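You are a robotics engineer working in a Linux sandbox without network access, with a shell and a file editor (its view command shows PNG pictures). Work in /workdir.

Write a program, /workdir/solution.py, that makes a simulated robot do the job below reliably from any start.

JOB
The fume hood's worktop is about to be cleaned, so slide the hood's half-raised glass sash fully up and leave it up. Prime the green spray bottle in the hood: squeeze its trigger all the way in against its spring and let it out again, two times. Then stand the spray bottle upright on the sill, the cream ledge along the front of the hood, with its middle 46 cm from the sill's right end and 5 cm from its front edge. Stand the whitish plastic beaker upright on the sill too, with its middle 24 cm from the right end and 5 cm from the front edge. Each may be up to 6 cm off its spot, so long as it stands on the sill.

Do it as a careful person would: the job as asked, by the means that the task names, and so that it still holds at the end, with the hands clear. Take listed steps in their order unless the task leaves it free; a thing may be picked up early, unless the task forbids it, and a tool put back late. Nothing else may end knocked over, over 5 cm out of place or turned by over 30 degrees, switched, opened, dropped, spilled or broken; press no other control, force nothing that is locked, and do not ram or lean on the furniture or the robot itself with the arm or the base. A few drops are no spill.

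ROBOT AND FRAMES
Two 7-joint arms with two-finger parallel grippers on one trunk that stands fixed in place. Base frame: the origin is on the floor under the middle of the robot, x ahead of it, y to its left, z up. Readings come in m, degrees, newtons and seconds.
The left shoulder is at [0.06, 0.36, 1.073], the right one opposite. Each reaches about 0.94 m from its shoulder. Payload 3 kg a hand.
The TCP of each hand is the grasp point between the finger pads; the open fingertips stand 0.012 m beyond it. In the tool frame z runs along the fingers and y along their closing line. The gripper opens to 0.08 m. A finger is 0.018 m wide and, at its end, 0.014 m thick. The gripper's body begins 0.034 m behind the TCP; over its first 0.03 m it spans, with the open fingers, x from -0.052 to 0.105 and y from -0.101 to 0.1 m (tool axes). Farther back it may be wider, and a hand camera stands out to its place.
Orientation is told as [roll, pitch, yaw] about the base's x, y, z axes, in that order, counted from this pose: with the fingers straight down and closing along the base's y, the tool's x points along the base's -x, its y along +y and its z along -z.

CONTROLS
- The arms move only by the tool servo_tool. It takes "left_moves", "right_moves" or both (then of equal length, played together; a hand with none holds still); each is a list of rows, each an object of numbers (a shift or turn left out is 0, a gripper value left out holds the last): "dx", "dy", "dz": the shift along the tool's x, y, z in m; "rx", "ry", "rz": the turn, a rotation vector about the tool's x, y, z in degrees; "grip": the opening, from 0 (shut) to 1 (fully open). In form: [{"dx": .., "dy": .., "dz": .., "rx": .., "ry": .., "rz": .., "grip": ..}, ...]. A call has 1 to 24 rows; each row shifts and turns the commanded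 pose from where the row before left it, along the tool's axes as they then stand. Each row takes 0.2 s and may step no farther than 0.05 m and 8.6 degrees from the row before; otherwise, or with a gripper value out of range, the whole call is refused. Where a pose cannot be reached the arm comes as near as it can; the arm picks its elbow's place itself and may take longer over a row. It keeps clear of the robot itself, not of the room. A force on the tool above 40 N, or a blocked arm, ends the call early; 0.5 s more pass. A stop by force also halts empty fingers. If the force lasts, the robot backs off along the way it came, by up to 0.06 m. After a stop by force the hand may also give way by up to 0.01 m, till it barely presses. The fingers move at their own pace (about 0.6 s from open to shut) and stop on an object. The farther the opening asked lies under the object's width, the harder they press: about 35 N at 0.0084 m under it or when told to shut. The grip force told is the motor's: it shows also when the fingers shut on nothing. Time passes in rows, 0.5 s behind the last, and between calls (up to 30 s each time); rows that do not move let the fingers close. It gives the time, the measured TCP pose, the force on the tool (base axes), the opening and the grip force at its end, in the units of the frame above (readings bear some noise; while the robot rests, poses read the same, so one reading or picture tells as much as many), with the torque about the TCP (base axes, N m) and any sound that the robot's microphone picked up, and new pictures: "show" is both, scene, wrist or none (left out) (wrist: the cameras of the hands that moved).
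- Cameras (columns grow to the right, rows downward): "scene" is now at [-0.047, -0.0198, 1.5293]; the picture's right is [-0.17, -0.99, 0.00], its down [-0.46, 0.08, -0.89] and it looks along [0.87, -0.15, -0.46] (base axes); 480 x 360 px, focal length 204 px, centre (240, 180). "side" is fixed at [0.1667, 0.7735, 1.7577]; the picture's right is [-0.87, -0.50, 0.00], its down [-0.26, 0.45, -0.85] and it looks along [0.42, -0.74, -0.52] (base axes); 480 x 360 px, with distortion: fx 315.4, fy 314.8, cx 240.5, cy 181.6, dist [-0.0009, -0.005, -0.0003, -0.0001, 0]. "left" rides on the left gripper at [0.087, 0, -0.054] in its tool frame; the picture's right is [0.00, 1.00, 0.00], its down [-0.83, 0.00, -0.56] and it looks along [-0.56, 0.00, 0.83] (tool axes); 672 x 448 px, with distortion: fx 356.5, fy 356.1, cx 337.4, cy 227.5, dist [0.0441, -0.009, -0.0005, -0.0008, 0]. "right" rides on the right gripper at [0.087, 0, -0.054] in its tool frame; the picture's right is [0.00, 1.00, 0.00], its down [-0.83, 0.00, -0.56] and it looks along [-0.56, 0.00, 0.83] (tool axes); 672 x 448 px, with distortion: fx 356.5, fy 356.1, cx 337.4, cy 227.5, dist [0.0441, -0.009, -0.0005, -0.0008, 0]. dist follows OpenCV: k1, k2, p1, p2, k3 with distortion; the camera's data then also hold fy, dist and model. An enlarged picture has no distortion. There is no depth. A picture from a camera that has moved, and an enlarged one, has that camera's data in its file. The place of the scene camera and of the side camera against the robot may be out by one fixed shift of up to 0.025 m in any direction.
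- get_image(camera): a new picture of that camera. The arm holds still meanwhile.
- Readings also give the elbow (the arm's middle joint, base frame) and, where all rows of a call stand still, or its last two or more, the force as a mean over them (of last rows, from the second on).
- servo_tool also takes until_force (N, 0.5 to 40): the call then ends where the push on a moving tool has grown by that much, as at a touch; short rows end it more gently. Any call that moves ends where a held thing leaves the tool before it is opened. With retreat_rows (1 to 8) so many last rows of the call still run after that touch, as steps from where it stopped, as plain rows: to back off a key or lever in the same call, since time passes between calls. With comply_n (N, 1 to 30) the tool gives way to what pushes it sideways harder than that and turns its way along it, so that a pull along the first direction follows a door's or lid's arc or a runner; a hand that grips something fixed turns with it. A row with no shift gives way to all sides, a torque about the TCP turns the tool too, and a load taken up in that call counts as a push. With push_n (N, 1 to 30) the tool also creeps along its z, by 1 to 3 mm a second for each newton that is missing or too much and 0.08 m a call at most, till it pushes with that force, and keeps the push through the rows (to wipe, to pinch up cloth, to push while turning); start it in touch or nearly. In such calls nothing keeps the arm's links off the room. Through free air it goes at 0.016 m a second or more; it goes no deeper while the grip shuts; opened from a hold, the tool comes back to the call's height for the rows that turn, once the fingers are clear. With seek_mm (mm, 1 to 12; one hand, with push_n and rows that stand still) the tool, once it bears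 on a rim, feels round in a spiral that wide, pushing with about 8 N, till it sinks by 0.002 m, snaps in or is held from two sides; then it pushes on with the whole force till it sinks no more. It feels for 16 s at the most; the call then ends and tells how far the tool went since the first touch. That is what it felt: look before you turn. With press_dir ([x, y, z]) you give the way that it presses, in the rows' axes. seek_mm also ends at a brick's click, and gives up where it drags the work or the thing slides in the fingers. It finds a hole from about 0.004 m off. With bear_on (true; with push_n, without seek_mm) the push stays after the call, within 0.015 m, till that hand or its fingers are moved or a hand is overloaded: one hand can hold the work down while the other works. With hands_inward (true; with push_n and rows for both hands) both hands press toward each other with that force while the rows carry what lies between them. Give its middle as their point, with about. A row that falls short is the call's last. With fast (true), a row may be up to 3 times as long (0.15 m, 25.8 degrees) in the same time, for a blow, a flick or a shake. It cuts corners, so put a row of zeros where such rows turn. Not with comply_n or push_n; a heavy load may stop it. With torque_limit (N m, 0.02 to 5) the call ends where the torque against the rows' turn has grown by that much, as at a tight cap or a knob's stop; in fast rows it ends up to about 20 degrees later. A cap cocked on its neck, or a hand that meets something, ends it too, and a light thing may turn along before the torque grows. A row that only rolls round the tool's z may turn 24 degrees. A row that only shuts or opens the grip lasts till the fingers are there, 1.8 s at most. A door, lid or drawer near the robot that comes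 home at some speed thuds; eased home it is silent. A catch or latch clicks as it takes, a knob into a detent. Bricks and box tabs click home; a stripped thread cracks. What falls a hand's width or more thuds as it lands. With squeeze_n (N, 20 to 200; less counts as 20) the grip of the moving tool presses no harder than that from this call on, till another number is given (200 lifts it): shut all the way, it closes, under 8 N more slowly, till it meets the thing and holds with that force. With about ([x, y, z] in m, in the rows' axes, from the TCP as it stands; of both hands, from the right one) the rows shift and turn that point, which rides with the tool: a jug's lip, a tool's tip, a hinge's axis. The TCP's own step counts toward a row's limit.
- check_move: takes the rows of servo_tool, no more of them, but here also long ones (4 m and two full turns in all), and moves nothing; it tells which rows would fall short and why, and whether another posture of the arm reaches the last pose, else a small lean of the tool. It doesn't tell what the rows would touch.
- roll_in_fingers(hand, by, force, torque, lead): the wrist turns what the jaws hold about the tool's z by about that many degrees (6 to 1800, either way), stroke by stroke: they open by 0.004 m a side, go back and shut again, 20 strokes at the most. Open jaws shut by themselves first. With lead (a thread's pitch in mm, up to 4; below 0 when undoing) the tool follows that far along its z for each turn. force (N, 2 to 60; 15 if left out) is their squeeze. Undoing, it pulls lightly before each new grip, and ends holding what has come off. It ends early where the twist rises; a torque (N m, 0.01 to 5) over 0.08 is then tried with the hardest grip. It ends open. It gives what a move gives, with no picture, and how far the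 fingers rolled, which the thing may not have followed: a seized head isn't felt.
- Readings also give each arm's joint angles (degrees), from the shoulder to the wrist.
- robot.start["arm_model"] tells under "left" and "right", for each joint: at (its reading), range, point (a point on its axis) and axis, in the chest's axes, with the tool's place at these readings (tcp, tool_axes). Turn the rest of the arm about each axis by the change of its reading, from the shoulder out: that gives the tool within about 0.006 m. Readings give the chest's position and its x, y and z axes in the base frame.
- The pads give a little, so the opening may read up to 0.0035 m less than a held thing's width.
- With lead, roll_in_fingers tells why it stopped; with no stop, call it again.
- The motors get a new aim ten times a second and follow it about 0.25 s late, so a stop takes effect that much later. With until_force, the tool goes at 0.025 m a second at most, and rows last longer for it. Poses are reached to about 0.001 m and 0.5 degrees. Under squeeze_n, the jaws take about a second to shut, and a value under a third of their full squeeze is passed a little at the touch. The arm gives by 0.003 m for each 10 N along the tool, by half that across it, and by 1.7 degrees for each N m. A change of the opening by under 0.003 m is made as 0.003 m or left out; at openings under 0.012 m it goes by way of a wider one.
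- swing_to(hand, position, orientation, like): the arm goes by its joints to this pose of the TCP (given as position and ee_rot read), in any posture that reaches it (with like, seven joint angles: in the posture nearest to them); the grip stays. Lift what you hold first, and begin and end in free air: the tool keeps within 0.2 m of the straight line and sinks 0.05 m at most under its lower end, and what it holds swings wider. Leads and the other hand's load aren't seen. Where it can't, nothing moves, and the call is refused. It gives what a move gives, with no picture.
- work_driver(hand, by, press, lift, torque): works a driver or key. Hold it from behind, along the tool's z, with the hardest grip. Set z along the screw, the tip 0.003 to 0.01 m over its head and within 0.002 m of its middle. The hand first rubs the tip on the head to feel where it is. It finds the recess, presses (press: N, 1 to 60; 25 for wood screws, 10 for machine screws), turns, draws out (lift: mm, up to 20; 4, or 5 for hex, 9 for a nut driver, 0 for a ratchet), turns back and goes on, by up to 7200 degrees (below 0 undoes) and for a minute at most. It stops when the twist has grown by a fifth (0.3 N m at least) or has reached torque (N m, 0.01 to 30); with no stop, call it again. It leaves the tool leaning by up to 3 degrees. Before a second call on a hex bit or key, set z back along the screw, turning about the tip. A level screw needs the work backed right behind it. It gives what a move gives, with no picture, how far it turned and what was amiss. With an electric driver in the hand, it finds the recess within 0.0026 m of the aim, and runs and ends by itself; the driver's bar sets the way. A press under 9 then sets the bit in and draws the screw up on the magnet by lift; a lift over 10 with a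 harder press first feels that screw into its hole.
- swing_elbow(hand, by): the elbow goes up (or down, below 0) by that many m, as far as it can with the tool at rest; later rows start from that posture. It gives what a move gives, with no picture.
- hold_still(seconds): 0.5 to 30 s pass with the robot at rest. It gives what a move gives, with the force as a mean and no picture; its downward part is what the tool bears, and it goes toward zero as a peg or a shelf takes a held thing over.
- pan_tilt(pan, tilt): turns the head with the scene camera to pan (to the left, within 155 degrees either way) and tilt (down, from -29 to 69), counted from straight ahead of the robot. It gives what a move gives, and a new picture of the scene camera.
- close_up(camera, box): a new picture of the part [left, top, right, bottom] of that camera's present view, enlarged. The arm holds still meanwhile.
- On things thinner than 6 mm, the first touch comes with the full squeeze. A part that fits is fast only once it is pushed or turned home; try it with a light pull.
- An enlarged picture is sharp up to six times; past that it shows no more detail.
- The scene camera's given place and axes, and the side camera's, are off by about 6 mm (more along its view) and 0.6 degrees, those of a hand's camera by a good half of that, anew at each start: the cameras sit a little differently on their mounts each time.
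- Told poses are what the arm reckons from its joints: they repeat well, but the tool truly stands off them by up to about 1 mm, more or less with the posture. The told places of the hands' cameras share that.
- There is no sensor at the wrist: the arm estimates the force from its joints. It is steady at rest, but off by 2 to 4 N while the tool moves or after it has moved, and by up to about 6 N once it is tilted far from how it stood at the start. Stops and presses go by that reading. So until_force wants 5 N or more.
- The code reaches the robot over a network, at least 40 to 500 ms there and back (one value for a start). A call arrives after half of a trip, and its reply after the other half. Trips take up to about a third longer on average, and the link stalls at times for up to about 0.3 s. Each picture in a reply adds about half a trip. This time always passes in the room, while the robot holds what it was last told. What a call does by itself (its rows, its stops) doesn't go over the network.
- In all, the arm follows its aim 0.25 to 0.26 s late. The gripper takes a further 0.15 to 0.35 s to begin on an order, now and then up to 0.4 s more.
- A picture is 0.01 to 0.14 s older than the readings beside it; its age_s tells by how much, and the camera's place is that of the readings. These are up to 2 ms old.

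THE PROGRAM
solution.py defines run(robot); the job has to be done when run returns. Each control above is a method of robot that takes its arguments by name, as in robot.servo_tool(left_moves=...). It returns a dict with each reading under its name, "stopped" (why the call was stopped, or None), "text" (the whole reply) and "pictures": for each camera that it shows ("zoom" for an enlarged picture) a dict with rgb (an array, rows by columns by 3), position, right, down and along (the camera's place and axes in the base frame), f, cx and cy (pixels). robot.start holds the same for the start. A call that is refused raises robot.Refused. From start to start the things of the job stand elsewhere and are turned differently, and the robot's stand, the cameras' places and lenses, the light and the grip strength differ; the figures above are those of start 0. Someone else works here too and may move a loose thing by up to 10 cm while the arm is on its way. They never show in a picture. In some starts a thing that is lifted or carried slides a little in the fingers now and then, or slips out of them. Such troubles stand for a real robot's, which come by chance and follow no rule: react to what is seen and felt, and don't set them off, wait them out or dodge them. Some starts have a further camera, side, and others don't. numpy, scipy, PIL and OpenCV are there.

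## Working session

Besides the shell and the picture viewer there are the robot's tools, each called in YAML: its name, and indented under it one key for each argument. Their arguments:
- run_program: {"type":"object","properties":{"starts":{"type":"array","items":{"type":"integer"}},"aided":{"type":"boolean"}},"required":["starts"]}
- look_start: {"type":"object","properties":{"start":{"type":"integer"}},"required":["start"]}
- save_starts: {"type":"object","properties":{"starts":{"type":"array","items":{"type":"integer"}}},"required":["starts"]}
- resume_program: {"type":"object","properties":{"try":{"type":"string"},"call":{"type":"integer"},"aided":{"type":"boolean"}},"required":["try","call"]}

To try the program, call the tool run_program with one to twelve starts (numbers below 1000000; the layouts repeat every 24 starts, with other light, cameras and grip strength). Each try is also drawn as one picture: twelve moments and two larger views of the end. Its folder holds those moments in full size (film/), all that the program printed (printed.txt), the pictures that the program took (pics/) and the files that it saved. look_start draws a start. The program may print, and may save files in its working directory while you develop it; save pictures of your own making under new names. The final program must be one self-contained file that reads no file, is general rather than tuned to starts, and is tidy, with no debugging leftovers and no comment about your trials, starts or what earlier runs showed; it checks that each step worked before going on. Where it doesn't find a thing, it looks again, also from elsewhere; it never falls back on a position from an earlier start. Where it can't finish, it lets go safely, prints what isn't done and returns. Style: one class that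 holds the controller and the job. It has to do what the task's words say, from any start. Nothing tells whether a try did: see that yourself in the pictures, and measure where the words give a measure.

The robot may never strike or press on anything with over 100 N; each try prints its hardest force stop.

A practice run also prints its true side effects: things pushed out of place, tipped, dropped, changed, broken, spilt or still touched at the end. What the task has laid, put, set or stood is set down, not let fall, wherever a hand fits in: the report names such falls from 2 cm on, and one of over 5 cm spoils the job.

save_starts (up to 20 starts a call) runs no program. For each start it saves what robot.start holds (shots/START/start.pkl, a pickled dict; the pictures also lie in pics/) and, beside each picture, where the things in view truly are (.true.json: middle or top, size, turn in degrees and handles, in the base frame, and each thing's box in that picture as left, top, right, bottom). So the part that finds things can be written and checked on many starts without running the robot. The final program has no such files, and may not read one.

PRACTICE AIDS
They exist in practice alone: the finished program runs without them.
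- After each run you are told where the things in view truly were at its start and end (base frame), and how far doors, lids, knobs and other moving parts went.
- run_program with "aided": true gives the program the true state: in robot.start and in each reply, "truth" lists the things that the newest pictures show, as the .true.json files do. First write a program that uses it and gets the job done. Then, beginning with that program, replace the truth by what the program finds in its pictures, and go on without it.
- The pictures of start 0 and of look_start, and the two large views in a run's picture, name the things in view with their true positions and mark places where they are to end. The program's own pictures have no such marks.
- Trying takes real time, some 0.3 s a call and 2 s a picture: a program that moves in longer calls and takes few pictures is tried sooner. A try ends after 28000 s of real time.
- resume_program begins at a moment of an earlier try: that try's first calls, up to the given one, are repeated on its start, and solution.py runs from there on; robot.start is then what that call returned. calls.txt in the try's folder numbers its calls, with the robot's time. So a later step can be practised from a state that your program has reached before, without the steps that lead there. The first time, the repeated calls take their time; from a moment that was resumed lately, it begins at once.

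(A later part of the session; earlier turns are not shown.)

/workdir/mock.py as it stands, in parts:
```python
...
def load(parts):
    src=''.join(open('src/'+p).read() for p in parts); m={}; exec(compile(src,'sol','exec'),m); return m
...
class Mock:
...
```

```bash
cd /workdir && cat src/3_look.py
```

```text
    # ------------------------------------------------------------------ looking

    def picture(self, camera, shot=None):
        """A camera's picture, a new one unless it is given, with the camera's pose in the hood's frame."""
        picture = prepared(shot or self.call("get_image", camera=camera)["pictures"][camera])
        if camera in self.camera_shift:
            hide_fingers(picture, self.camera_shift[camera], self.reading[camera + "_width"])
            picture.camera = picture.camera @ np.linalg.inv(mount()) @ mount(self.camera_shift[camera])
        picture.camera = np.linalg.inv(self.hood) @ picture.camera
        return picture

    def find_hood(self):
        """Find the hood's frame from its sill; gives the pictures in which it was found."""
        shots = {camera: self.robot.start["pictures"][camera] for camera in ("left", "right", "scene")}
        for hand in ("left", "right"):
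            self.camera_shift[hand] = find_camera_shift(prepared(shots[hand]), self.reading[hand + "_width"])
        start = self.measured(self.hand)
        for pan in (None, 0, -40, 40):
            if pan is not None:
                self.move(pose(start[:3, 3] + (0, 0, 0.03), turned("z", pan / 2 - 15) @ start[:3, :3]))
                shots["scene"] = self.call("pan_tilt", pan=pan, tilt=35)["pictures"]["scene"]
                shots[self.hand] = self.call("get_image", camera=self.hand)["pictures"][self.hand]
            for camera in (self.hand, "scene"):
                score, hood = search_sill(self.picture(camera, shots[camera]))
                if score > 0.75:
                    self.hood = hood
                    if self.refine_hood([self.picture(hand, shots[hand]) for hand in ("left", "right")], 0.08):
                        return [self.picture(camera, shot) for camera, shot in shots.items()]
                    self.hood = np.eye(4)
        raise RuntimeError("the hood's sill can't be seen")

    def refine_hood(self, pictures, doubt):
        """Correct the hood's frame by pictures of the sill's right end; False if they don't show it."""
        move, quality = fit_sill(pictures, doubt)
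        if quality < 0.4:
            return False
        self.hood = self.hood @ move
        for picture in pictures:
            picture.camera = np.linalg.inv(move) @ picture.camera
        return True

    def view(self, target, heading, elevation, distance):
        """Point the hand's camera at a place, from as near to the wished side as the arm can."""
        costs, tools = [], []
        for turn, rise, farther in itertools.product((0, -12, 12, -24), (0, 10, 20, -10), (0, -0.05, 0.05)):
            ray = aimed(target, heading + turn, elevation + rise)[:3, 2]
            tool = aimed(target - (distance + farther) * ray, heading + turn, elevation + rise - CAMERA_DIP + 6)
            tools.append(shifted(tool, -tool[:3, :3] @ CAMERA_PLACE))
            costs.append(abs(turn) + abs(rise) + 150 * abs(farther))
        best, detour = self.choose(costs, [(tools, ["sash", "bottle", "beaker"], None)])
        if best is not None:
            self.reach(*detour, tools[best], step=0.045, turn=8, opening=FULL_OPENING)
        return best is not None

    def spot(self, name, picture):
        """Note and give the pose in which a picture shows a thing to stand; None if it doesn't."""
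        if name == "beaker":
            seen = find_beaker(picture)
        else:
            seen = find_bottle(picture, self.things[name]) if name in self.things else None
            if seen is None or gap_between(seen, self.things[name])[0] > 0.01:
                seen = find_bottle(picture)
        if seen is not None:
            self.things[name] = seen
        return seen

    def glance(self, name):
        return self.spot(name, self.picture(self.hand))

    def look_again(self, name):
        """A thing's pose, seen from where the hand is or else from elsewhere."""
        seen = self.glance(name) if name in self.things else None
        return self.find(name) if seen is None else seen

    def find(self, name):
        """Look over the worktop for both things, from one side after another till the named one is seen."""
        known = {name: thing[:2, 3] for name, thing in self.things.items()}
        corner = (0.14, 0.2)
        middle = np.mean(list(known.values()) or [corner], 0)
        for place, heading, elevation in ((middle, -5, 45), (known.get(name, corner), -30, 40), (corner, -20, 55),
                                          ((0.12, 0.42), 10, 50), (middle, -45, 35)):
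            if self.view(np.array([*place, 1.0]), heading, elevation, 0.37):
                picture = self.picture(self.hand)
                if not self.things:
                    self.refine_hood([picture], 0.02)
                seen = {each: self.spot(each, picture) for each in ("bottle", "beaker")}
                if seen[name] is not None:
                    return seen[name]
        raise RuntimeError(f"the {name} is nowhere seen standing")
```

```bash
cd /workdir && cat src/4_job.py
```

```text
    # ------------------------------------------------------------------ the sash

    def raise_sash(self, pictures):
        """Pull the sash up by its right handle until it meets its stop, and see that it stays there."""
        for _ in range(4):
            handle = self.find_handle(pictures)
            hold = aimed(handle + [0.001, 0, 0], 0, 0, 90)
            self.reach(backed(hold, 0.025))
            self.move(hold, until_force=10)
            top = self.pull_up() if 0.003 < self.grip(0, squeeze_n=30) < 0.015 else None
            self.grip(0.045)
            self.reach(backed(self.tool, 0.07))
            pictures = [self.picture(self.hand)]
            seen = fit_handle(pictures[0], self.tool[2, 3])
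            if top is not None and seen is not None and abs(seen[2] - top) < 0.008:
                self.sash_edge = top - RAIL_BELOW
                return
        raise RuntimeError("the sash did not go up or did not stay up")

    def find_handle(self, pictures):
        """Bring the hand before the sash's rail, with its jaws upright, and give the handle's middle."""
        for _ in range(3):
            handle = np.array([HANDLE_X, HANDLE_Y, search_rail(pictures)])
            self.sash_edge = handle[2] - RAIL_BELOW
            if any(self.swing(backed(aimed(handle, 0, 0, 90), back), roll=90) for back in (0.11, 0.08, 0.06)):
                self.grip(0.045)
                pictures = [self.picture(self.hand)]
                handle = fit_handle(pictures[0], handle[2])
                if handle is not None:
                    self.reach(backed(aimed(handle, 0, 0, 90), 0.045))
                    closer = fit_handle(self.picture(self.hand), handle[2])
                    if closer is not None:
                        return closer
            pictures = pictures + [self.picture("scene")]
        raise RuntimeError("the sash's handle can't be found or reached")

    def pull_up(self):
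        """Raise the held handle until it stops twice at the same height; gives that height, or None."""
        start, idle = self.tool, self.force[2]
        self.move(raised(start, 0.012), step=0.006)
        last = None
        for _ in range(8):
            rise = self.tool[2, 3] - start[2, 3] + (0.23 if last is None else 0.015)
            stopped = self.move(raised(start, rise), step=0.01 if last is None else 0.002,
                                until_force=float(np.clip(SASH_PULL + self.force[2] - idle, 6, SASH_PULL)))
            height = self.tool[2, 3]
            if not 0.003 < self.width < 0.015:
                return None
            if stopped and last is not None and abs(height - last) < 0.003:
                return height
            last = height if stopped else None
        return None

    # ------------------------------------------------------------------ taking and setting down

    def grips_on(self, name, kind):
        """The ways to grip a thing as it stands: (cost, tool pose) for each."""
        thing, grips = self.things[name], []
        nozzle = heading_of(thing)
        if kind == "neck":          # level, under the trigger, which must not point at the palm
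            for heading in range(-70, 41, 5):
                off = abs(wrap(nozzle - heading - 180))
                if off >= 45:
                    grips.append((max(0, 55 - off) / 2, backed(aimed(apply(thing, (0, 0, NECK_GRIP)), heading, 0), 0.004)))
        elif kind == "head":        # steeply, on the flat sides, with the nozzle toward the robot
            for off in (0, -8, -16, -24, 8):
                heading = wrap(nozzle - 180 + off)
                if abs(heading) < 80:
                    grips.append((8 + abs(off), aimed(apply(thing, (0.008, 0, HEAD_GRIP)), heading, 60)))
        elif kind == "trigger":     # one pad on the trigger and the other behind the collar
            for side, off in itertools.product((90, -90), range(-12, 13, 3)):
                heading = wrap(nozzle + side + off)
                if abs(heading) < 80:
                    grips.append((abs(off), backed(aimed(apply(thing, TRIGGER_SPAN), heading, 3), 0.002)))
        else:                       # round the beaker, below its rim
            for heading, pitch in itertools.product(range(-40, 61, 10), (15, 30, 45, 60)):
                middle = apply(thing, (0, 0, BEAKER_GRIP + 0.008 * pitch / 45))
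                grips.append((abs(pitch - 30) / 5, backed(aimed(middle, heading, pitch), 0.006)))
        return grips

    def plan(self, name, choices):
        """Pick the best of these choices for a thing that the arm can do with room to spare.

        A choice is (cost, kind of grip, tool pose at the grip, the thing's poses on its way).
        """
        if not choices:
            return None
        thing = self.things[name]
        everything = ["sash", "bottle", "beaker"]
        others = [other for other in everything if other != name]
        holds = [hold for _, _, hold, _ in choices]
        legs = [([lookout(kind, hold) for _, kind, hold, _ in choices], everything, None),
                ([backed(hold, 0.09) for hold in holds], others, None), (holds, others, None)]
        in_hand = [np.linalg.inv(hold) @ thing for hold in holds]
        loads = [placed_balls(frame, BOTTLE_BALLS if name == "bottle" else BEAKER_BALLS) for frame in in_hand]
        stages = len(choices[0][3])
        for stage in range(stages):
            tools = [way[stage] @ np.linalg.inv(frame) for (_, _, _, way), frame in zip(choices, in_hand)]
            legs.append((tools, others, loads if 0 < stage < stages - 1 else None))
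        legs.append(([backed(tool, 0.08) for tool in legs[-1][0]], others, None))
        best, detour = self.choose([cost for cost, _, _, _ in choices], legs)
        if best is None:
            return None
        _, kind, hold, way = choices[best]
        return SimpleNamespace(name=name, kind=kind, detour=detour, hold=hold, in_hand=in_hand[best],
                               way=[stage @ np.linalg.inv(in_hand[best]) for stage in way])

    def close_in(self, plan):
        """Bring the open jaws round the thing, after a last look; False if it is not as planned."""
        planned = self.things[plan.name]
        self.reach(*plan.detour, lookout(plan.kind, plan.hold), opening=GRIPS[plan.kind].opening)
        seen = self.glance(plan.name)
        if seen is None:
            return False
        on_thing = apply(np.linalg.inv(planned), plan.hold[:3, 3])
        shift = apply(seen, on_thing) - plan.hold[:3, 3]
        if np.linalg.norm(shift) > 0.008 or abs(wrap(heading_of(seen) - heading_of(planned))) > GRIPS[plan.kind].askew:
            return False
        plan.hold = shifted(plan.hold, shift * [1, 1, 0])
        self.reach(backed(plan.hold, 0.09), backed(plan.hold, 0.02), step=0.025)
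        if self.move(plan.hold, step=0.005, until_force=8):
            self.withdraw()
            return False
        return True

    def withdraw(self):
        here = np.linalg.inv(self.hood) @ self.commanded[self.hand]
        self.reach(backed(here, 0.015), backed(here, 0.08), step=0.018)

    def holds(self, plan):
        least, most = GRIPS[plan.kind].widths
        return least < self.width < most

    def carry(self, plan):
        """Take a thing along its way and set it down; put it back if it slides or the way is blocked."""
        rise = NECK_RISE if plan.kind == "neck" else 0
        plan.way[0] = raised(plan.hold, plan.way[0][2, 3] - plan.hold[2, 3])
        hold, *way, rest = [raised(stage, rise) for stage in [plan.hold] + plan.way]
        if plan.kind == "neck":
            self.grip(NECK_OPENING, squeeze_n=200)
            self.move(hold, step=0.003)
        self.grip(0, squeeze_n=GRIPS[plan.kind].squeeze)
        if not self.holds(plan) or self.move(way[0], step=0.008) or not self.holds(plan):
            rest = hold
        elif self.move(*way[1:], step=0.015, turn=4) and self.width > EMPTY_JAWS:
            passed = np.argmin([gap_between(self.tool, a)[0] + gap_between(self.tool, b)[0] - gap_between(a, b)[0]
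                                for a, b in zip(way, way[1:])])
            self.move(*way[passed::-1], step=0.015, turn=4)
            rest = hold
        if self.width > EMPTY_JAWS and np.linalg.norm(self.tool[:2, 3] - rest[:2, 3]) < 0.01:
            self.set_down(plan.kind, rest)
            self.things[plan.name] = raised(rest, -rise) @ plan.in_hand
        self.grip(GRIPS[plan.kind].opening)
        self.withdraw()

    def set_down(self, kind, rest):
        """Lower what the jaws hold till it stands, and bring them to the height at which they can leave it."""
        for _ in range(2):
            if self.tool[2, 3] > rest[2, 3] + 0.004:
                self.move(raised(rest, -0.005), step=0.002, until_force=6)
        if kind == "neck":
            self.grip(NECK_OPENING)
            self.move(raised(rest, 0.002 - NECK_RISE), step=0.003, until_force=12)

    @staticmethod
    def moved_to(thing, hold, spot, floor, heading):
        """The thing's pose when the hand that holds it has turned to a heading and put it on a spot."""
        turn = heading - np.degrees(np.arctan2(hold[1, 2], hold[0, 2]))
        return pose((*spot, floor), turned("z", turn) @ thing[:3, :3])

    # ------------------------------------------------------------------ the bottle

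    def prime_bottle(self):
        """Turn the bottle on the worktop until the jaws can span its trigger, then squeeze that."""
        turns = 0
        for _ in range(12):
            bottle, plan = self.look_again("bottle"), None
            if lean_of(bottle) < 3 + turns:
                plan = self.plan("bottle", [(cost, "trigger", hold, []) for cost, hold in self.grips_on("bottle", "trigger")])
            if plan is None:
                self.turn_bottle()
                turns += 1
            elif self.close_in(plan):
                self.squeeze_trigger(plan.hold)
                self.withdraw()
                if self.squeezes >= SQUEEZES:
                    return
        raise RuntimeError(f"the trigger was squeezed only {self.squeezes} times")

    def turn_bottle(self):
        """Lift the bottle a little and turn it toward lying across the way that the hand comes in."""
        bottle, choices = self.things["bottle"], []
        for kind, headings in (("neck", range(-55, 1, 5)), ("head", range(-85, 11, 5))):
            for (cost, hold), heading, (rank, spot) in itertools.product(self.grips_on("bottle", kind), headings,
                                                                         enumerate(TURNING_SPOTS)):
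                rest = self.moved_to(bottle, hold, spot, WORKTOP, heading)
                nozzle = heading_of(rest) if kind == "neck" else heading + 180
                left_to_turn = abs(wrap(2 * (nozzle - 65))) / 2
                way = [raised(stage, bottle[2, 3] + 0.016 - stage[2, 3]) for stage in (bottle, rest)] + [rest]
                choices.append((cost + 12 * rank + max(left_to_turn, 10) + left_to_turn / 10, kind, hold, way))
        plan = self.plan("bottle", choices)
        if plan is None:
            raise RuntimeError("the bottle can't be gripped where it stands")
        if self.close_in(plan):
            self.carry(plan)

    def squeeze_trigger(self, hold):
        """Squeeze the trigger home and let it out, with the pad behind the collar keeping its place."""
        toward_nozzle = hold[:3, 1] * np.sign(hold[:3, 1] @ self.things["bottle"][:3, 0])
        free, pressed = COLLAR_RADIUS + TRIGGER_OUT, COLLAR_RADIUS + TRIGGER_IN
        hold, centred = self.centre_on_trigger(hold)
        while self.squeezes < SQUEEZES:
            self.grip(free + 0.006, squeeze_n=200)
            self.move(shifted(hold, -toward_nozzle * (free - pressed) / 2), step=0.0035, opening=0)
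            home = -0.006 < self.grip(0) - pressed < 0.002
            self.move(hold, step=0.0035, opening=FULL_OPENING)
            let_out = self.grip(FULL_OPENING) > free + 0.005
            self.squeezes += home and let_out
            hold, centred = self.centre_on_trigger(hold)
            if not (home and let_out and centred):
                return

    def centre_on_trigger(self, hold):
        """Centre the open jaws on trigger and collar; gives that pose, and whether these were seen."""
        bottle = find_bottle(self.picture(self.hand), self.things["bottle"], least=0.2)
        if bottle is None:
            return hold, False
        self.things["bottle"] = bottle
        off = apply(bottle, TRIGGER_SPAN) - hold[:3, 3]
        shift = hold[:3, 1] * (off @ hold[:3, 1]) + hold[:3, 2] * [1, 1, 0] * (off @ hold[:3, 2] - 0.003)
        if 0.0015 < np.linalg.norm(shift) < 0.015:
            hold = shifted(hold, shift)
            self.move(hold, step=0.003)
        return hold, True

    # ------------------------------------------------------------------ the sill

    def stand_on_sill(self, name):
        """Bring a thing to its spot on the sill, until it is seen to stand there."""
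        thing = self.find(name)
        for _ in range(8):
            if self.stands_on(thing, SPOTS[name]):
                return
            plan = self.plan_to_sill(name, SPOTS[name])
            if plan is None:
                raise RuntimeError(f"there is no clear way to bring the {name} to its spot")
            if self.close_in(plan):
                self.carry(plan)
                thing = self.find(name)
            else:
                thing = self.look_again(name)
        raise RuntimeError(f"the {name} does not stand on its spot")

    @staticmethod
    def stands_on(thing, spot):
        return (np.linalg.norm(thing[:2, 3] - spot) < SPOT_TOLERANCE and abs(thing[2, 3] - SILL) < 0.008
                and abs(thing[0, 3] - (SILL_FRONT + SILL_BACK) / 2) < 0.02 and lean_of(thing) < 6)

    def plan_to_sill(self, name, spot):
        """Plan a low way along the sill, or failing that one over whatever stands in it."""
        thing, kind = self.things[name], "neck" if name == "bottle" else "wall"
        for height, lane, slack in ((0.022, 0.045, 0), (0.022, 0.035, -0.02), (0.022, 0.035, 0.02), (0.11, 0.045, 0)):
            choices = []
            for (cost, hold), heading in itertools.product(self.grips_on(name, kind), range(-30, 51, 10)):
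                rest = self.moved_to(thing, hold, (spot[0], spot[1] + slack), SILL, heading)
                lifted = raised(thing, SILL + height - thing[2, 3])
                swing = Rotation.from_matrix(rest[:3, :3] @ thing[:3, :3].T)
                out = pose((lane, thing[1, 3] + 0.15 * (rest[1, 3] - thing[1, 3]), SILL + height),
                           Rotation.from_rotvec(swing.as_rotvec() / 2).as_matrix() @ thing[:3, :3])
                along = pose((lane, rest[1, 3], SILL + height), rest[:3, :3])
                across = abs(wrap(2 * (heading_of(rest) - 90))) / 4 if name == "bottle" else 0
                choices.append((cost + across + np.degrees(swing.magnitude()) / 10, kind, hold,
                                [lifted, out, along, raised(rest, 0.022), rest]))
            plan = self.plan(name, choices)
            if plan is not None:
                return plan
        return None

    # ------------------------------------------------------------------ the whole job

    def open_hood(self):
        pictures = self.find_hood()
        self.park("left")
        self.raise_sash(pictures)

    def let_go(self):
        """Set down whatever the hand holds, open it and draw it back."""
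        self.commanded[self.hand] = self.measured(self.hand)
        if self.reading[self.hand + "_gripper_force"] > 5 and self.width > EMPTY_JAWS:
            self.move(raised(self.tool, -0.06), step=0.003, until_force=6)
        self.grip(min(self.width + 0.016, FULL_OPENING))
        self.move(backed(self.tool, 0.05), step=0.005, until_force=10)

    def attempt(self, name, step):
        """Do one step of the job, afresh if something goes wrong; gives whether it is done."""
        for _ in range(3):
            try:
                step()
                return True
            except (RuntimeError, self.robot.Refused) as trouble:
                print(f"While {name}: {trouble}.")
                with contextlib.suppress(self.robot.Refused):
                    self.let_go()
        return False

    def run(self):
        steps = [("raising the sash", self.open_hood),
                 ("priming the spray bottle", self.prime_bottle),
                 ("standing the spray bottle on the sill", lambda: self.stand_on_sill("bottle")),
                 ("standing the beaker on the sill", lambda: self.stand_on_sill("beaker")),
                 ("checking the spray bottle's place", lambda: self.stand_on_sill("bottle"))]
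        while steps and self.attempt(*steps[0]):
            steps.pop(0)
        print(f"Not done: {', '.join(name for name, _ in steps)}." if steps else "The job is done.")


def run(robot):
    HoodJob(robot).run()
```

```bash
cd /workdir && cat mock.py mock2.py src/8_stub.py src/9_dev.py tmp/scan.py; nproc; ls runs | tail -30
```

```text
"kinematic stand-in for the robot: tests the planning logic only"
import sys,pickle,time,numpy as np,importlib.util
from base import Arm,rpy2R,R2rpy,rz,Rot
from kin import truth,hood_of
def load(parts):
    src=''.join(open('src/'+p).read() for p in parts); m={}; exec(compile(src,'sol','exec'),m); return m
def T(p,R):
    t=np.eye(4);t[:3,:3]=R;t[:3,3]=p;return t
class Mock:
    class Refused(Exception): pass
    def __init__(s,n,bottle=None,beaker=None,verbose=False):
        s.start=pickle.load(open(f'shots/{n}/start.pkl','rb')); s.truth_db=truth(n); s.v=verbose
        s.O,s.yaw=hood_of(s.truth_db); s.H=T(s.O,rz(s.yaw)); s.Hi=np.linalg.inv(s.H)
        s.arm={h:Arm(s.start['arm_model'][h],np.array(s.start['chest position'])) for h in('left','right')}
        s.q={h:np.radians(s.start[h+'_joint angles']) for h in s.arm}; s.cmd={h:T(*s.arm[h].fk(s.q[h])[:2]) for h in s.arm}
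        s.w={h:.08 for h in s.arm}; s.t=0; s.held=None; s.ev=[]
        b=s.truth_db['bench cleaner bottle']; c=np.array(b['centre'])+rz(b['yaw'])@[.0085,0,0]; k=s.truth_db['plastic beaker']['centre']
        s.obj={'bottle':T([c[0],c[1],.896],rz(b['yaw']+180)),'beaker':T([k[0],k[1],.896],np.eye(3))}
        if bottle is not None: s.obj['bottle']=s.H@T([*bottle[:2],.918 if bottle[0]<.09 else .896],rz(bottle[2]))
        if beaker is not None: s.obj['beaker']=s.H@T([*beaker,.918 if beaker[0]<.09 else .896],np.eye(3))
        s.handle=np.array(s.truth_db['hood sash']['handles'][0]); s.sync()
    def sync(s):
        B=s.obj['bottle']; y=np.degrees(np.arctan2(B[1,0],B[0,0]))-180
        s.truth_db['bench cleaner bottle']=dict(centre=B[:3,3]+B[:3,0]*.0085,yaw=y,foot_top_z=[B[2,3]])
        s.truth_db['plastic beaker']=dict(centre=s.obj['beaker'][:3,3],foot_top_z=[s.obj['beaker'][2,3]]); s.truth_db['hood sash']=dict(handles=[s.handle])
    def log(s,*a): pass
    def reply(s,stopped=None):
        s.sync(); o={'stopped':stopped,'t':s.t,'pictures':{'left':None,'right':None}}
        for h in s.arm:
            p,R,_,_=s.arm[h].fk(s.q[h]); o.update({h+'_position':p,h+'_ee_rot':R2rpy(R),h+'_joint angles':np.degrees(s.q[h]),h+'_width':s.w[h],h+'_ft_force':[0,0,0]})
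        return o
    def get_image(s,camera): s.t+=.2; return s.reply()
    def hold_still(s,seconds): s.t+=seconds; return s.reply()
    def swing_to(s,hand,position,orientation,like):
        s.cmd[hand]=T(position,rpy2R(orientation)); s.q[hand],e=s.arm[hand].ik(np.array(position),rpy2R(orientation),np.radians(like)); s.t+=3.5
        s.ev.append(f'swing{hand[0]}'); return s.reply()
    def desc(s,h):
        t=s.Hi@s.cmd[h]; return f"h{np.degrees(np.arctan2(t[1,2],t[0,2])):.0f}p{np.degrees(-np.arcsin(t[2,2])):.0f}"
    def setgrip(s,h,w):
        p=s.cmd[h][:3,3]
        if w>0:
            if s.held and s.held[0]!='trig':
                if s.held[0]!='sash':
                    o=s.Hi@s.obj[s.held[0]]; s.ev[-1]+=f">{s.desc(h)} n{np.degrees(np.arctan2(o[1,0],o[0,0]))%360:.0f}"+(f"@{o[0,3]:.3f},{o[1,3]:.3f}" if o[0,3]<.09 else '')
                    s.obj[s.held[0]][2,3]=.918 if o[0,3]<.09 else .896
            s.held=None; s.w[h]=w; return
        if s.held: return
        s.w[h]=0
        if np.linalg.norm(p-s.handle)<.01: s.held=('sash',); s.w[h]=.007
        for n,o in s.obj.items():
            l=(np.linalg.inv(o)@s.cmd[h])[:3,3]
            if np.hypot(l[0],l[1])<.02:
                kind='wall' if n=='beaker' else 'neck' if l[2]<.15 else 'trig' if l[2]<.18 else 'head'
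                s.w[h]={'wall':.06,'neck':.028,'trig':.053,'head':.025}[kind]
                if kind=='head':
                    z=s.cmd[h][:3,2]; o[:3,:3]=rz(np.degrees(np.arctan2(z[1],z[0]))+180)
                s.held=('trig',) if kind=='trig' else (n,np.linalg.inv(s.cmd[h])@o); s.ev.append(f"{kind}{'L' if h=='left' else ''} {s.desc(h)}")
    def servo_tool(s,left_moves=None,right_moves=None,until_force=None,**k):
        h='left' if left_moves else 'right'; rows=left_moves or right_moves; assert len(rows)<=24; s.t+=.7
        for r in rows:
            d=np.array([r.get(a,0) for a in('dx','dy','dz')]); w=np.array([r.get(a,0) for a in('rx','ry','rz')])
            assert np.linalg.norm(d)<=.05 and np.linalg.norm(w)<=8.6
            s.t+=max(.2,np.linalg.norm(d)/.025 if until_force else 0)
            if 'grip' in r: s.setgrip(h,r['grip']*.08); s.t+=.5*(len(rows)==1)
            new=s.cmd[h]@T(d,Rot.from_rotvec(w,degrees=True).as_matrix())
            if s.held and s.held[0]=='sash':
                if new[2,3]>1.467: return s.reply('force')
                s.handle[2]=new[2,3]
            elif s.held and s.held[0]!='trig':
                o=new@s.held[1]
                if o[2,3]<(.918 if (s.Hi@o)[0,3]<.09 else .896)-.002: return s.reply('force')
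                s.obj[s.held[0]]=o
            s.cmd[h]=new; s.q[h],e=s.arm[h].ik(new[:3,3],new[:3,:3],s.q[h],10,0.03)
        if s.v: print('   ',h,(s.Hi@s.cmd[h])[:3,3].round(3),s.desc(h),np.degrees(s.q[h]).round())
        return s.reply()
if __name__=='__main__':
    m=load(['0_head.py','1_see.py','2_ctl.py','3_look.py','4_job.py','8_stub.py'])
    for n in (map(int,sys.argv[1:]) if sys.argv[1:] else range(24)):
        r=Mock(n,verbose=len(sys.argv)==2); t=time.process_time(); print(n,end=' '); m['run'](r); print(f'    sim {r.t:.0f}s cpu {time.process_time()-t:.1f}s',' | '.join(r.ev))
from mock import *
import io,contextlib
m=load(['0_head.py','1_see.py','2_ctl.py','3_look.py','4_job.py','8_stub.py'])
rng=np.random.default_rng(int(sys.argv[1]))
for k in range(int(sys.argv[2])):
    n=int(rng.integers(24)); r=Mock(n); B=r.Hi@r.obj['bottle']; hd=np.degrees(np.arctan2(B[1,0],B[0,0]))
    b=k2=None
    if k%3<2:
        while True:
            d=rng.uniform(.04,.1); a=rng.uniform(0,6.28); p=B[:2,3]+d*np.array([np.cos(a),np.sin(a)]); h=hd+rng.uniform(-20,20)
            ex=np.hypot(.04*np.cos(np.radians(h)),.023*np.sin(np.radians(h))); ey=np.hypot(.04*np.sin(np.radians(h)),.023*np.cos(np.radians(h)))
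            if p[0]-ex>.1 and p[1]-ey>.02 and (p[1]+ey<.2 or p[0]+ex<.16): break
        b=(*p.round(3),round(h))
    else: k2=(round(rng.uniform(.125,.135),3),round(rng.choice([rng.uniform(.218,.28),rng.uniform(.35,.418)]),3))
    r=Mock(n,b,k2); o=io.StringIO()
    with contextlib.redirect_stdout(o): m['run'](r)
    res=o.getvalue().splitlines(); ok='done.' in res[-1]
    print(n,'OK ' if ok else 'FAIL',tuple(map(float,b or k2)),'' if ok else res[0],' | '.join(r.ev[1:]).replace('p-0','').replace('p0','') if not ok or len(r.ev)>7 else len(r.ev),flush=True)

NOTE=lambda t: None
def _tru(self, name):
    t = self.robot.truth_db[name]
    if name == "hood sill":
        yaw = t["yaw"] + 90; o = np.array(t["top"]) - turned("z", yaw) @ [0.059, 0.41, 0]
        return pose((o[0], o[1], 0), turned("z", yaw))
    if name == "hood sash": return apply(np.linalg.inv(self.hood), t["handles"][0])
    if name == "bench cleaner bottle":
        c = np.array(t["centre"]) + turned("z", t["yaw"]) @ [0.0085, 0, 0]
        return np.linalg.inv(self.hood) @ pose((c[0], c[1], t["foot_top_z"][0]), turned("z", t["yaw"] + 180))
    c = t["centre"]
    return np.linalg.inv(self.hood) @ pose((c[0], c[1], t["foot_top_z"][0]), self.hood[:3,:3])
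def _fh(self): self.hood=_tru(self,"hood sill"); return [self]
HoodJob.find_hood=_fh
HoodJob.picture=lambda self,*a: self
HoodJob.refine_hood=lambda self,*a: True
search_rail=lambda p: _tru(p[0],"hood sash")[2]
fit_handle=lambda j,h: _tru(j,"hood sash")
find_bottle=lambda j,*a,**k: _tru(j,"bench cleaner bottle")
find_beaker=lambda j: _tru(j,"plastic beaker")


# ---------------------------------------------------------------- dev wrapper
import pickle, time
LOG = open("dev.txt", "w")
def NOTE(*t): print("      ", *t, file=LOG, flush=True)
class Dev:
    def __init__(s, robot):
        s.r = robot; s.start = robot.start; s.Refused = robot.Refused; s.truth_db = {}; s.n = 0; s.job = None; s.seen = []
        s.note(robot.start)
    def note(s, o):
        t = o.get("truth")
        if t:
            s.seen = []
            for k in (t["things"] if isinstance(t, dict) else t):
                s.truth_db[k["name"]] = k; s.seen.append(k["name"])
    def __getattr__(s, name):
        def call(**k):
            j = s.job; h = j.hand
            peek = name == "servo_tool" and s.truth_db and j.things and (j.reading[h + "_gripper_force"] > 5 or "squeeze_n" in k or abs(j.width - 0.04) < 0.002)
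            o = getattr(s.r, name)(**k, **({"show": "wrist"} if peek else {})); s.n += 1; s.note(o)
            if name == "get_image":
                with open(f"log_{s.n:03d}.pkl", "wb") as f:
                    pickle.dump(dict(tag="", pic=o["pictures"][k["camera"]], truth=dict(s.truth_db), seen=s.seen, hood=j.hood, shift=j.camera_shift, things=dict(j.things), reading={k: v for k, v in j.reading.items() if k not in ("pictures",)}), f)
                print(f"{s.n:3d} PIC", file=LOG, flush=True); return o
            t = np.linalg.inv(j.hood) @ pose(o.get(h + "_position", j.reading[h + "_position"]), turned("xyz", o.get(h + "_ee_rot", j.reading[h + "_ee_rot"])) @ FINGERS_DOWN)
            rows = k.get(h + "_moves") or []
            opts = {a: b for a, b in k.items() if not a.endswith("moves") and a not in ("position", "orientation", "like", "hand")}
            snd = [l for l in o["text"].splitlines() if ("sound" in l.lower() or "heard" in l.lower()) and l.replace("click", "").strip(" ,") != "heard:"]
            print(f"{s.n:3d} t={o.get('t', 0):5.1f} {name[:5]} {len(rows):2d}{h[0]} {t[:3, 3].round(3)} h{np.degrees(np.arctan2(t[1, 2], t[0, 2])):.0f} p{np.degrees(-np.arcsin(t[2, 2])):.0f}",
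                  f"F={np.round(o.get(h + '_ft_force', 0)).astype(int)} w={o.get(h + '_width')} g={o.get(h + '_gripper_force')}", list(opts.values()) or "", (o["stopped"] or "")[:110], snd or "", file=LOG, flush=True)
            if peek:
                nm = min(j.things, key=lambda n: np.linalg.norm(s.tru(n)[0][:2, 3] - t[:2, 3])); T, tilt = s.tru(nm)
                NOTE("   ~", nm, T[:3, 3].round(3), f"n={heading_of(T):.0f} tilt={tilt} below={t[2, 3] - T[2, 3]:.3f}", "" if nm == "beaker" else f"trig={s.truth_db.get('bench cleaner bottle trigger', {}).get('now')}")
            return o
        return call
    def tru(s, name):
        t = s.truth_db.get({"bottle": "bench cleaner bottle", "beaker": "plastic beaker"}.get(name, name)); H = s.job.hood
        if t is None: return None, None
        if name == "hood sill":
            yaw = t["yaw"] + 90; o = np.array(t["top"]) - turned("z", yaw) @ [0.059, 0.41, 0]
            return pose((o[0], o[1], 0), turned("z", yaw)), 0
        if name == "bottle":
            c = np.array(t["centre"]) + turned("z", t["yaw"]) @ [0.0085, 0, 0]
            return np.linalg.inv(H) @ pose((c[0], c[1], t["foot_top_z"][0]), turned("z", t["yaw"] + 180)), t["tilt"]
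        c = t["centre"]
        return np.linalg.inv(H) @ pose((c[0], c[1], t["foot_top_z"][0]), H[:3, :3]), t["tilt"]

def traced(fn, after):
    def f(*a, **k):
        r = fn(*a, **k); after(r, *a); return r
    return f

def run(robot):
    global find_bottle, find_beaker, fit_handle
    np.set_printoptions(suppress=True)
    d = Dev(robot); j = d.job = HoodJob(d); t = time.process_time()
    def thing(name):
        def after(r, *a):
            T, tilt = d.tru(name); z = 0.11 if name == "bottle" else 0.0
            out = f"{name}: " + ("None" if r is None else f"{r[:3, 3].round(3)} n={heading_of(r):.0f} lean={lean_of(r):.1f}")
            if T is not None:
                out += f" | true {T[:3, 3].round(3)} n={heading_of(T):.0f} tilt={tilt}"
                if r is not None: out += f" err={((apply(r, (0, 0, z)) - apply(T, (0, 0, z))) * 1000).round()}"
                if name == "bottle": out += f" trig={d.truth_db.get('bench cleaner bottle trigger', {}).get('now')}"
            NOTE(out)
        return after
    find_bottle, find_beaker = traced(find_bottle, thing("bottle")), traced(find_beaker, thing("beaker"))
    def handle(r, *a):
        s = d.truth_db.get("hood sash")
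        NOTE("handle", r if r is None else r.round(4), "" if s is None or r is None else f"err={((r - apply(np.linalg.inv(j.hood), s['handles'][0])) * 1000).round()}")
    fit_handle = traced(fit_handle, handle)
    def hood(r, *a):
        T, _ = d.tru("hood sill")
        if T is not None: E = np.linalg.inv(T) @ j.hood; NOTE("hood", r, (E[:2, 3] * 1000).round(), round(heading_of(E), 1))
    j.refine_hood = traced(j.refine_hood, hood)
    j.plan = traced(j.plan, lambda r, *a: NOTE("plan", a[0], r and r.kind))
    j.run()
    print("cpu", round(time.process_time() - t), "calls", d.n, "t", j.reading["t"])
import glob,re,sys,numpy as np
for f in sorted(glob.glob(f'runs/{sys.argv[1]}_*/dev.txt')):
    L=open(f).read().splitlines(); out=[]; last={}
    for i,l in enumerate(L):
        m=re.search(r'plan (\w+) (\w+)',l)
        if m and m.group(2)!='None': out.append(m.group(2))
        m=re.search(r'(bottle|beaker): \[ ?(-?[\d.]+) +(-?[\d.]+) +([\d.]+) *\] n=(-?\d+) lean=([\d.]+)',l)
        if m:
            p=np.array([float(m.group(k)) for k in (2,3)]); n=m.group(1)
            if n not in last or np.linalg.norm(p-last[n][0])>0.008 or abs(int(m.group(5))-last[n][1])>8: out.append(f"{n[:3]}({p[0]*1000:.0f},{p[1]*1000:.0f}"+(f",n{m.group(5)},l{float(m.group(6)):.0f})" if n=='bottle' else ')'))
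            last[n]=(p,int(m.group(5)))
        if re.search(r'(bottle|beaker): None',l): out.append('NONE'+l.split()[0][:3])
        if 'stopped' in l and 'changed by as much' not in l: out.append('STOP:'+l[l.index('stopped'):][30:70])
        if re.search(r"\[.*(thud|heard)",l): out.append('SOUND'+l[-60:])
    print(f[9:17],' '.join(out))
2
011_start63
011_start65
011_start67
011_start69
011_start70
012_start70
013_start73
013_start74
013_start75
013_start77
013_start78
013_start80
013_start82
013_start83
013_start84
013_start85
013_start88
013_start94
014_start100
014_start103
014_start108
014_start110
014_start111
014_start113
014_start114
014_start116
014_start117
014_start119
014_start96
014_start97
```

View /workdir/start0/pics/000_scene.png

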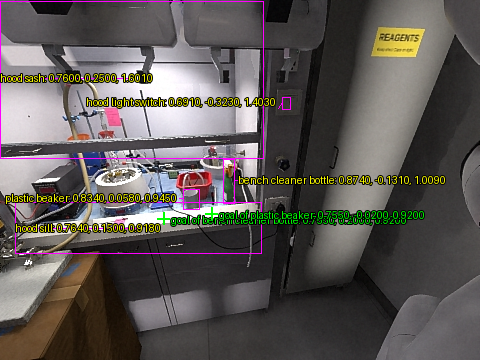

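```bash
cd /workdir && cp -r src src_014 && (OMP_NUM_THREADS=1 timeout 560 python3 mock2.py 1 36 > tmp/m1.txt &  OMP_NUM_THREADS=1 timeout 560 python3 mock2.py 2 36 > tmp/m2.txt; wait); cat tmp/m1.txt tmp/m2.txt | cut -c1-200
```

```text
11 OK  (0.214, 0.102, 115.0)  6
12 OK  (0.207, 0.107, 144.0)  7
7 OK  (0.131, 0.266)  7
18 OK  (0.147, 0.091, 6.0)  5
22 OK  (0.191, 0.06, 0.0)  6
18 FAIL (0.127, 0.363) While standing the beaker on the sill: there is no clear way to bring the beaker to its spot. neck h-45>h-5 n32 | trig h-58p3 | trig h-58p3 | neck h-40>h20 n92@0.050,0.460
11 OK  (0.135, 0.178, 77.0)  5
1 OK  (0.158, 0.049, 167.0)  6
23 OK  (0.127, 0.258)  6
23 OK  (0.239, 0.069, -1.0)  6
23 OK  (0.189, 0.069, -27.0)  6
3 OK  (0.128, 0.261)  7
13 OK  (0.194, 0.167, 19.0)  6
9 OK  (0.144, 0.056, 13.0)  5
5 FAIL (0.133, 0.375) While standing the beaker on the sill: there is no clear way to bring the beaker to its spot. neck h-60>h-10 n46 | trig h-44p3 | trig h-44p3 | neck h-15>h30 n91@0.050,0.460
6 OK  (0.195, 0.165, -30.0)  7
10 OK  (0.25, 0.098, 99.0)  6
3 FAIL (0.133, 0.412) While standing the beaker on the sill: there is no clear way to bring the beaker to its spot. head h-18p60>h-60p60 n120 | neck h-5>h-50 n75 | trig h-15p3 | trig h-15p3 | neck h-1
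20 OK  (0.192, 0.061, 27.0)  5
6 FAIL (0.137, 0.05, -30.0) While priming the spray bottle: the bottle can't be gripped where it stands. 
21 OK  (0.128, 0.259)  6
6 OK  (0.223, 0.11, -11.0)  7
3 FAIL (0.2, 0.081, 173.0) While priming the spray bottle: the bottle can't be gripped where it stands. 
23 OK  (0.134, 0.247)  6
16 OK  (0.188, 0.152, 106.0)  5
2 OK  (0.206, 0.062, -11.0)  6
10 OK  (0.13, 0.255)  5
5 OK  (0.165, 0.155, -20.0)  7
10 OK  (0.164, 0.071, 86.0)  6
6 FAIL (0.133, 0.416) While standing the beaker on the sill: there is no clear way to bring the beaker to its spot. neck h-55>h-5 n32 | trig h-55p3 | trig h-55p3 | neck h-40>h20 n92@0.050,0.460
18 OK  (0.196, 0.171, -4.0)  7
14 OK  (0.215, 0.107, 185.0)  6
9 OK  (0.13, 0.248)  5
15 OK  (0.144, 0.074, -40.0)  6
12 OK  (0.146, 0.158, 160.0)  7
6 FAIL (0.125, 0.351) While standing the beaker on the sill: there is no clear way to bring the beaker to its spot. neck h-55>h-5 n32 | trig h-55p3 | trig h-55p3 | neck h-40>h20 n92@0.050,0.460
14 OK  (0.212, 0.117, 191.0)  6
19 OK  (0.175, 0.162, 156.0)  7
18 OK  (0.128, 0.256)  6
```

```bash
cd /workdir && cat > tmp/nominal.py <<'E'
import sys; sys.path.insert(0,'.')
from mock import *
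for n in range(24):
    r=Mock(n); B=r.Hi@r.obj['bottle']; K=r.Hi@r.obj['beaker']
    print(n,B[:2,3].round(3),round(np.degrees(np.arctan2(B[1,0],B[0,0]))%360),K[:2,3].round(3),'hood',r.O[:2].round(3),round(r.yaw))
E
python3 tmp/nominal.py; python3 tmp/scan.py 013 | cut -c1-330;  python3 tmp/scan.py 014 | cut -c1-330
```

```text
0 [0.177 0.13 ] 189 [0.129 0.318] hood [ 0.705 -0.26 ] 0
1 [0.173 0.126] 154 [0.129 0.318] hood [ 0.705 -0.36 ] 0
2 [0.159 0.127] 343 [0.129 0.318] hood [ 0.705 -0.36 ] 0
3 [0.145 0.125] 162 [0.129 0.318] hood [ 0.655 -0.26 ] 0
4 [0.156 0.131] 186 [0.129 0.318] hood [ 0.655 -0.36 ] 0
5 [0.15  0.086] 356 [0.129 0.318] hood [ 0.555 -0.16 ] 0
6 [0.147 0.126] 342 [0.129 0.318] hood [ 0.705 -0.26 ] 0
7 [0.176 0.119] 326 [0.129 0.318] hood [ 0.705 -0.31 ] 0
8 [0.141 0.119] 162 [0.129 0.318] hood [ 0.705 -0.31 ] 0
9 [0.178 0.112] 15 [0.129 0.318] hood [ 0.655 -0.36 ] 0
10 [0.177 0.112] 88 [0.129 0.318] hood [ 0.655 -0.31 ] 0
11 [0.145 0.111] 97 [0.129 0.318] hood [ 0.655 -0.26 ] 0
12 [0.158 0.117] 143 [0.129 0.318] hood [ 0.655 -0.31 ] 0
13 [0.137 0.108] 24 [0.129 0.318] hood [ 0.755 -0.31 ] 0
14 [0.168 0.101] 172 [0.129 0.318] hood [ 0.655 -0.26 ] 0
15 [0.164 0.124] 318 [0.129 0.318] hood [ 0.605 -0.31 ] 0
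16 [0.174 0.108] 91 [0.129 0.318] hood [ 0.705 -0.31 ] 0
17 [0.174 0.118] 198 [0.129 0.318] hood [ 0.755 -0.26 ] 0
18 [0.175 0.125] 352 [0.129 0.318] hood [ 0.605 -0.31 ] 0
19 [0.151 0.129] 168 [0.129 0.318] hood [ 0.555 -0.16 ] 0
20 [0.17  0.114] 43 [0.129 0.318] hood [ 0.705 -0.36 ] 0
21 [0.14  0.085] 175 [0.129 0.318] hood [ 0.605 -0.21 ] 0
22 [0.171 0.104] 353 [0.129 0.319] hood [ 0.279 -0.718] -45
23 [0.169 0.108] 346 [0.129 0.318] hood [ 0.655 -0.26 ] 0
start73/ bot(169,126,n155,l1) bea(126,321) head bot(150,122,n120,l1) neck bot(150,133,n77,l4) trigger bot(161,138,n80,l3) bot(155,144,n81,l5) bot(160,141,n73,l3) neck bot(162,145,n83,l3) bot(159,142,n70,l3) neck bot(159,144,n82,l4) bot(157,143,n73,l4) neck bot(164,145,n84,l3) bot(156,144,n71,l4) neck bot(160,144,n81,l4) bot(161,
start74/ bot(159,126,n-14,l1) bea(126,319) neck bot(145,122,n28,l1) trigger neck bot(48,462,n92,l0) wall bea(46,243)
start75/ bot(144,125,n165,l1) bea(127,321) head bot(147,124,n121,l0) neck bot(147,128,n75,l2) trigger bot(153,121,n76,l1) bot(157,137,n79,l4) neck bot(53,458,n91,l1) wall bea(48,241)
start77/ bot(155,93,n-5,l4) bea(127,321) neck bot(153,117,n50,l1) trigger bot(162,121,n54,l3) bot(166,121,n53,l4) bot(158,119,n48,l1) neck bot(54,459,n89,l1) wall bea(52,237)
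start78/ bot(149,123,n-16,l1) bea(127,320) neck bot(146,122,n36,l1) trigger bot(144,118,n42,l2) neck bot(48,462,n94,l0) wall bea(46,243)
start80/ bot(141,118,n164,l0) bea(126,319) head bot(147,131,n131,l4) neck bot(140,122,n75,l2) trigger bot(143,139,n79,l6) bot(139,132,n79,l4) neck bot(46,463,n85,l2) wall bea(48,243)
start82/ bot(176,112,n85,l0) bea(126,321) trigger neck bot(53,460,n88,l0) wall bea(46,241)
start83/ bot(144,110,n98,l1) bea(127,320) trigger bot(159,110,n96,l4) bot(145,118,n97,l3) neck bot(53,459,n89,l0) wall bea(44,246)
start84/ bot(157,116,n143,l0) bea(127,319) head bot(147,123,n117,l0) neck bot(144,127,n70,l3) trigger bot(153,132,n73,l4) bot(149,145,n73,l6) bot(157,154,n74,l6) bot(162,142,n64,l2) bot(153,145,n65,l5) neck bot(160,145,n75,l4) bot(155,145,n64,l4) neck bot(158,145,n73,l4) bot(155,145,n64,l5) neck bot(159,145,n74,l4) bot(154,145,n
start85/ bot(137,108,n22,l1) bea(126,322) trigger neck bot(48,456,n87,l1) wall bea(48,240)
start88/ bot(173,106,n89,l1) bea(128,318) trigger bot(183,112,n91,l3) bot(173,110,n86,l1) neck bot(45,460,n86,l1) wall bea(50,240)
start94/ bot(172,102,n-7,l1) bea(127,320) neck bot(142,125,n32,l0) trigger neck bot(49,458,n90,l0) wall NONEbea bea(45,239)
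start100 bot(155,131,n-173,l1) bea(127,320) trigger neck bot(51,457,n-99,l0) wall bea(50,237)
start103 bot(180,119,n-30,l1) bea(126,320) neck bot(155,114,n-78,l1) neck bot(152,118,n-115,l1) trigger bot(153,116,n-117,l1) bot(149,123,n-112,l1) neck bot(54,459,n-94,l1) wall bea(48,240)
start108 bot(157,117,n143,l1) bea(128,321) head bot(153,113,n115,l1) neck bot(153,117,n74,l1) trigger bot(157,125,n77,l2) bot(168,127,n76,l4) bot(153,133,n77,l3) bot(155,122,n69,l1) neck bot(49,461,n93,l0) wall bea(50,241)
start110 bot(167,101,n174,l1) bea(128,320) head bot(149,123,n122,l2) neck bot(151,114,n120,l1) bot(154,113,n71,l0) trigger bot(153,123,n75,l2) bot(159,117,n73,l1) bot(166,122,n73,l4) bot(154,118,n66,l0) neck bot(51,457,n94,l1) wall bea(50,241)
start111 bot(160,129,n-40,l1) bea(126,322) neck bot(157,113,n-90,l1) neck bot(149,114,n-118,l1) trigger bot(156,97,n-120,l4) bot(146,100,n-121,l3) bot(139,96,n-123,l3) bot(139,105,n-117,l1) neck bot(50,461,n-92,l1) wall bea(45,243)
start113 bot(172,118,n-161,l1) bea(126,319) neck bot(181,109,n-158,l2) bot(149,110,n-130,l1) trigger neck bot(47,459,n-89,l0) wall bea(46,243)
start114 bot(178,124,n-7,l1) bea(128,320) neck bot(151,113,n31,l1) trigger bot(152,116,n30,l0) neck bot(48,461,n90,l0) wall bea(50,245)
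start116 bot(171,112,n39,l1) bea(128,320) trigger neck bot(53,458,n87,l1) wall bea(48,241)
start117 bot(140,97,n176,l5) bea(128,321) neck bot(156,108,n-126,l0) trigger bot(157,100,n-130,l2) bot(150,109,n-124,l2) neck bot(51,456,n-84,l0) wall bea(49,241)
start119 bot(168,108,n-12,l1) bea(126,320) neck bot(151,116,n30,l1) trigger neck bot(47,460,n89,l0) wall bea(50,237)
start96/ bot(174,131,n-170,l1) bea(128,319) neck bot(153,110,n-137,l0) trigger bot(144,106,n-143,l2) bot(154,109,n-132,l1) neck bot(51,456,n-95,l1) wall bea(45,240)
start97/ bot(171,126,n155,l1) bea(128,320) head bot(151,111,n127,l1) neck bot(159,117,n72,l0) trigger bot(165,125,n75,l3) bot(162,137,n76,l4) bot(156,125,n70,l2) neck bot(54,460,n90,l0) wall bea(44,240)
```

```bash
cd /workdir && cat > mock3.py <<'E'
from mock import *
import io,contextlib
m=load(['0_head.py','1_see.py','2_ctl.py','3_look.py','4_job.py','8_stub.py'])
rng=np.random.default_rng(int(sys.argv[1]))
for k in range(int(sys.argv[2])):
    n=int(rng.integers(24))
    while True:
        p=np.array([rng.uniform(.135,.185),rng.uniform(.08,.135)]); h=rng.uniform(0,360)
        ex=np.hypot(.04*np.cos(np.radians(h)),.023*np.sin(np.radians(h)))
        if p[0]-ex>.098: break
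    b=(*p.round(3),round(h))
    r=Mock(n,b); o=io.StringIO()
    with contextlib.redirect_stdout(o): m['run'](r)
    res=o.getvalue().splitlines(); ok='done.' in res[-1]
    print(n,'OK ' if ok else 'FAIL',tuple(map(float,b)),'' if ok else res[0],' | '.join(r.ev[1:]).replace('p-0','').replace('p0','') if not ok or len(r.ev)>7 else len(r.ev),flush=True)
E
(OMP_NUM_THREADS=1 timeout 1700 python3 mock3.py 1 60 > tmp/m1.txt &  OMP_NUM_THREADS=1 timeout 1700 python3 mock3.py 2 60 > tmp/m2.txt; wait); cat tmp/m1.txt tmp/m2.txt | grep -c OK; cat tmp/m1.txt tmp/m2.txt | grep -v ')  [0-9]$' | cut -c1-220
```

```text
Still running in the background as job /tmp/bash_jobs.1000/77544eb78a36 (pid 5178).
```

```bash
cat /tmp/bash_jobs.1000/77544eb78a36/stdout /tmp/bash_jobs.1000/77544eb78a36/stderr
```

```text
119
17 FAIL (0.181, 0.118, 180.0) While priming the spray bottle: the bottle can't be gripped where it stands. 
```

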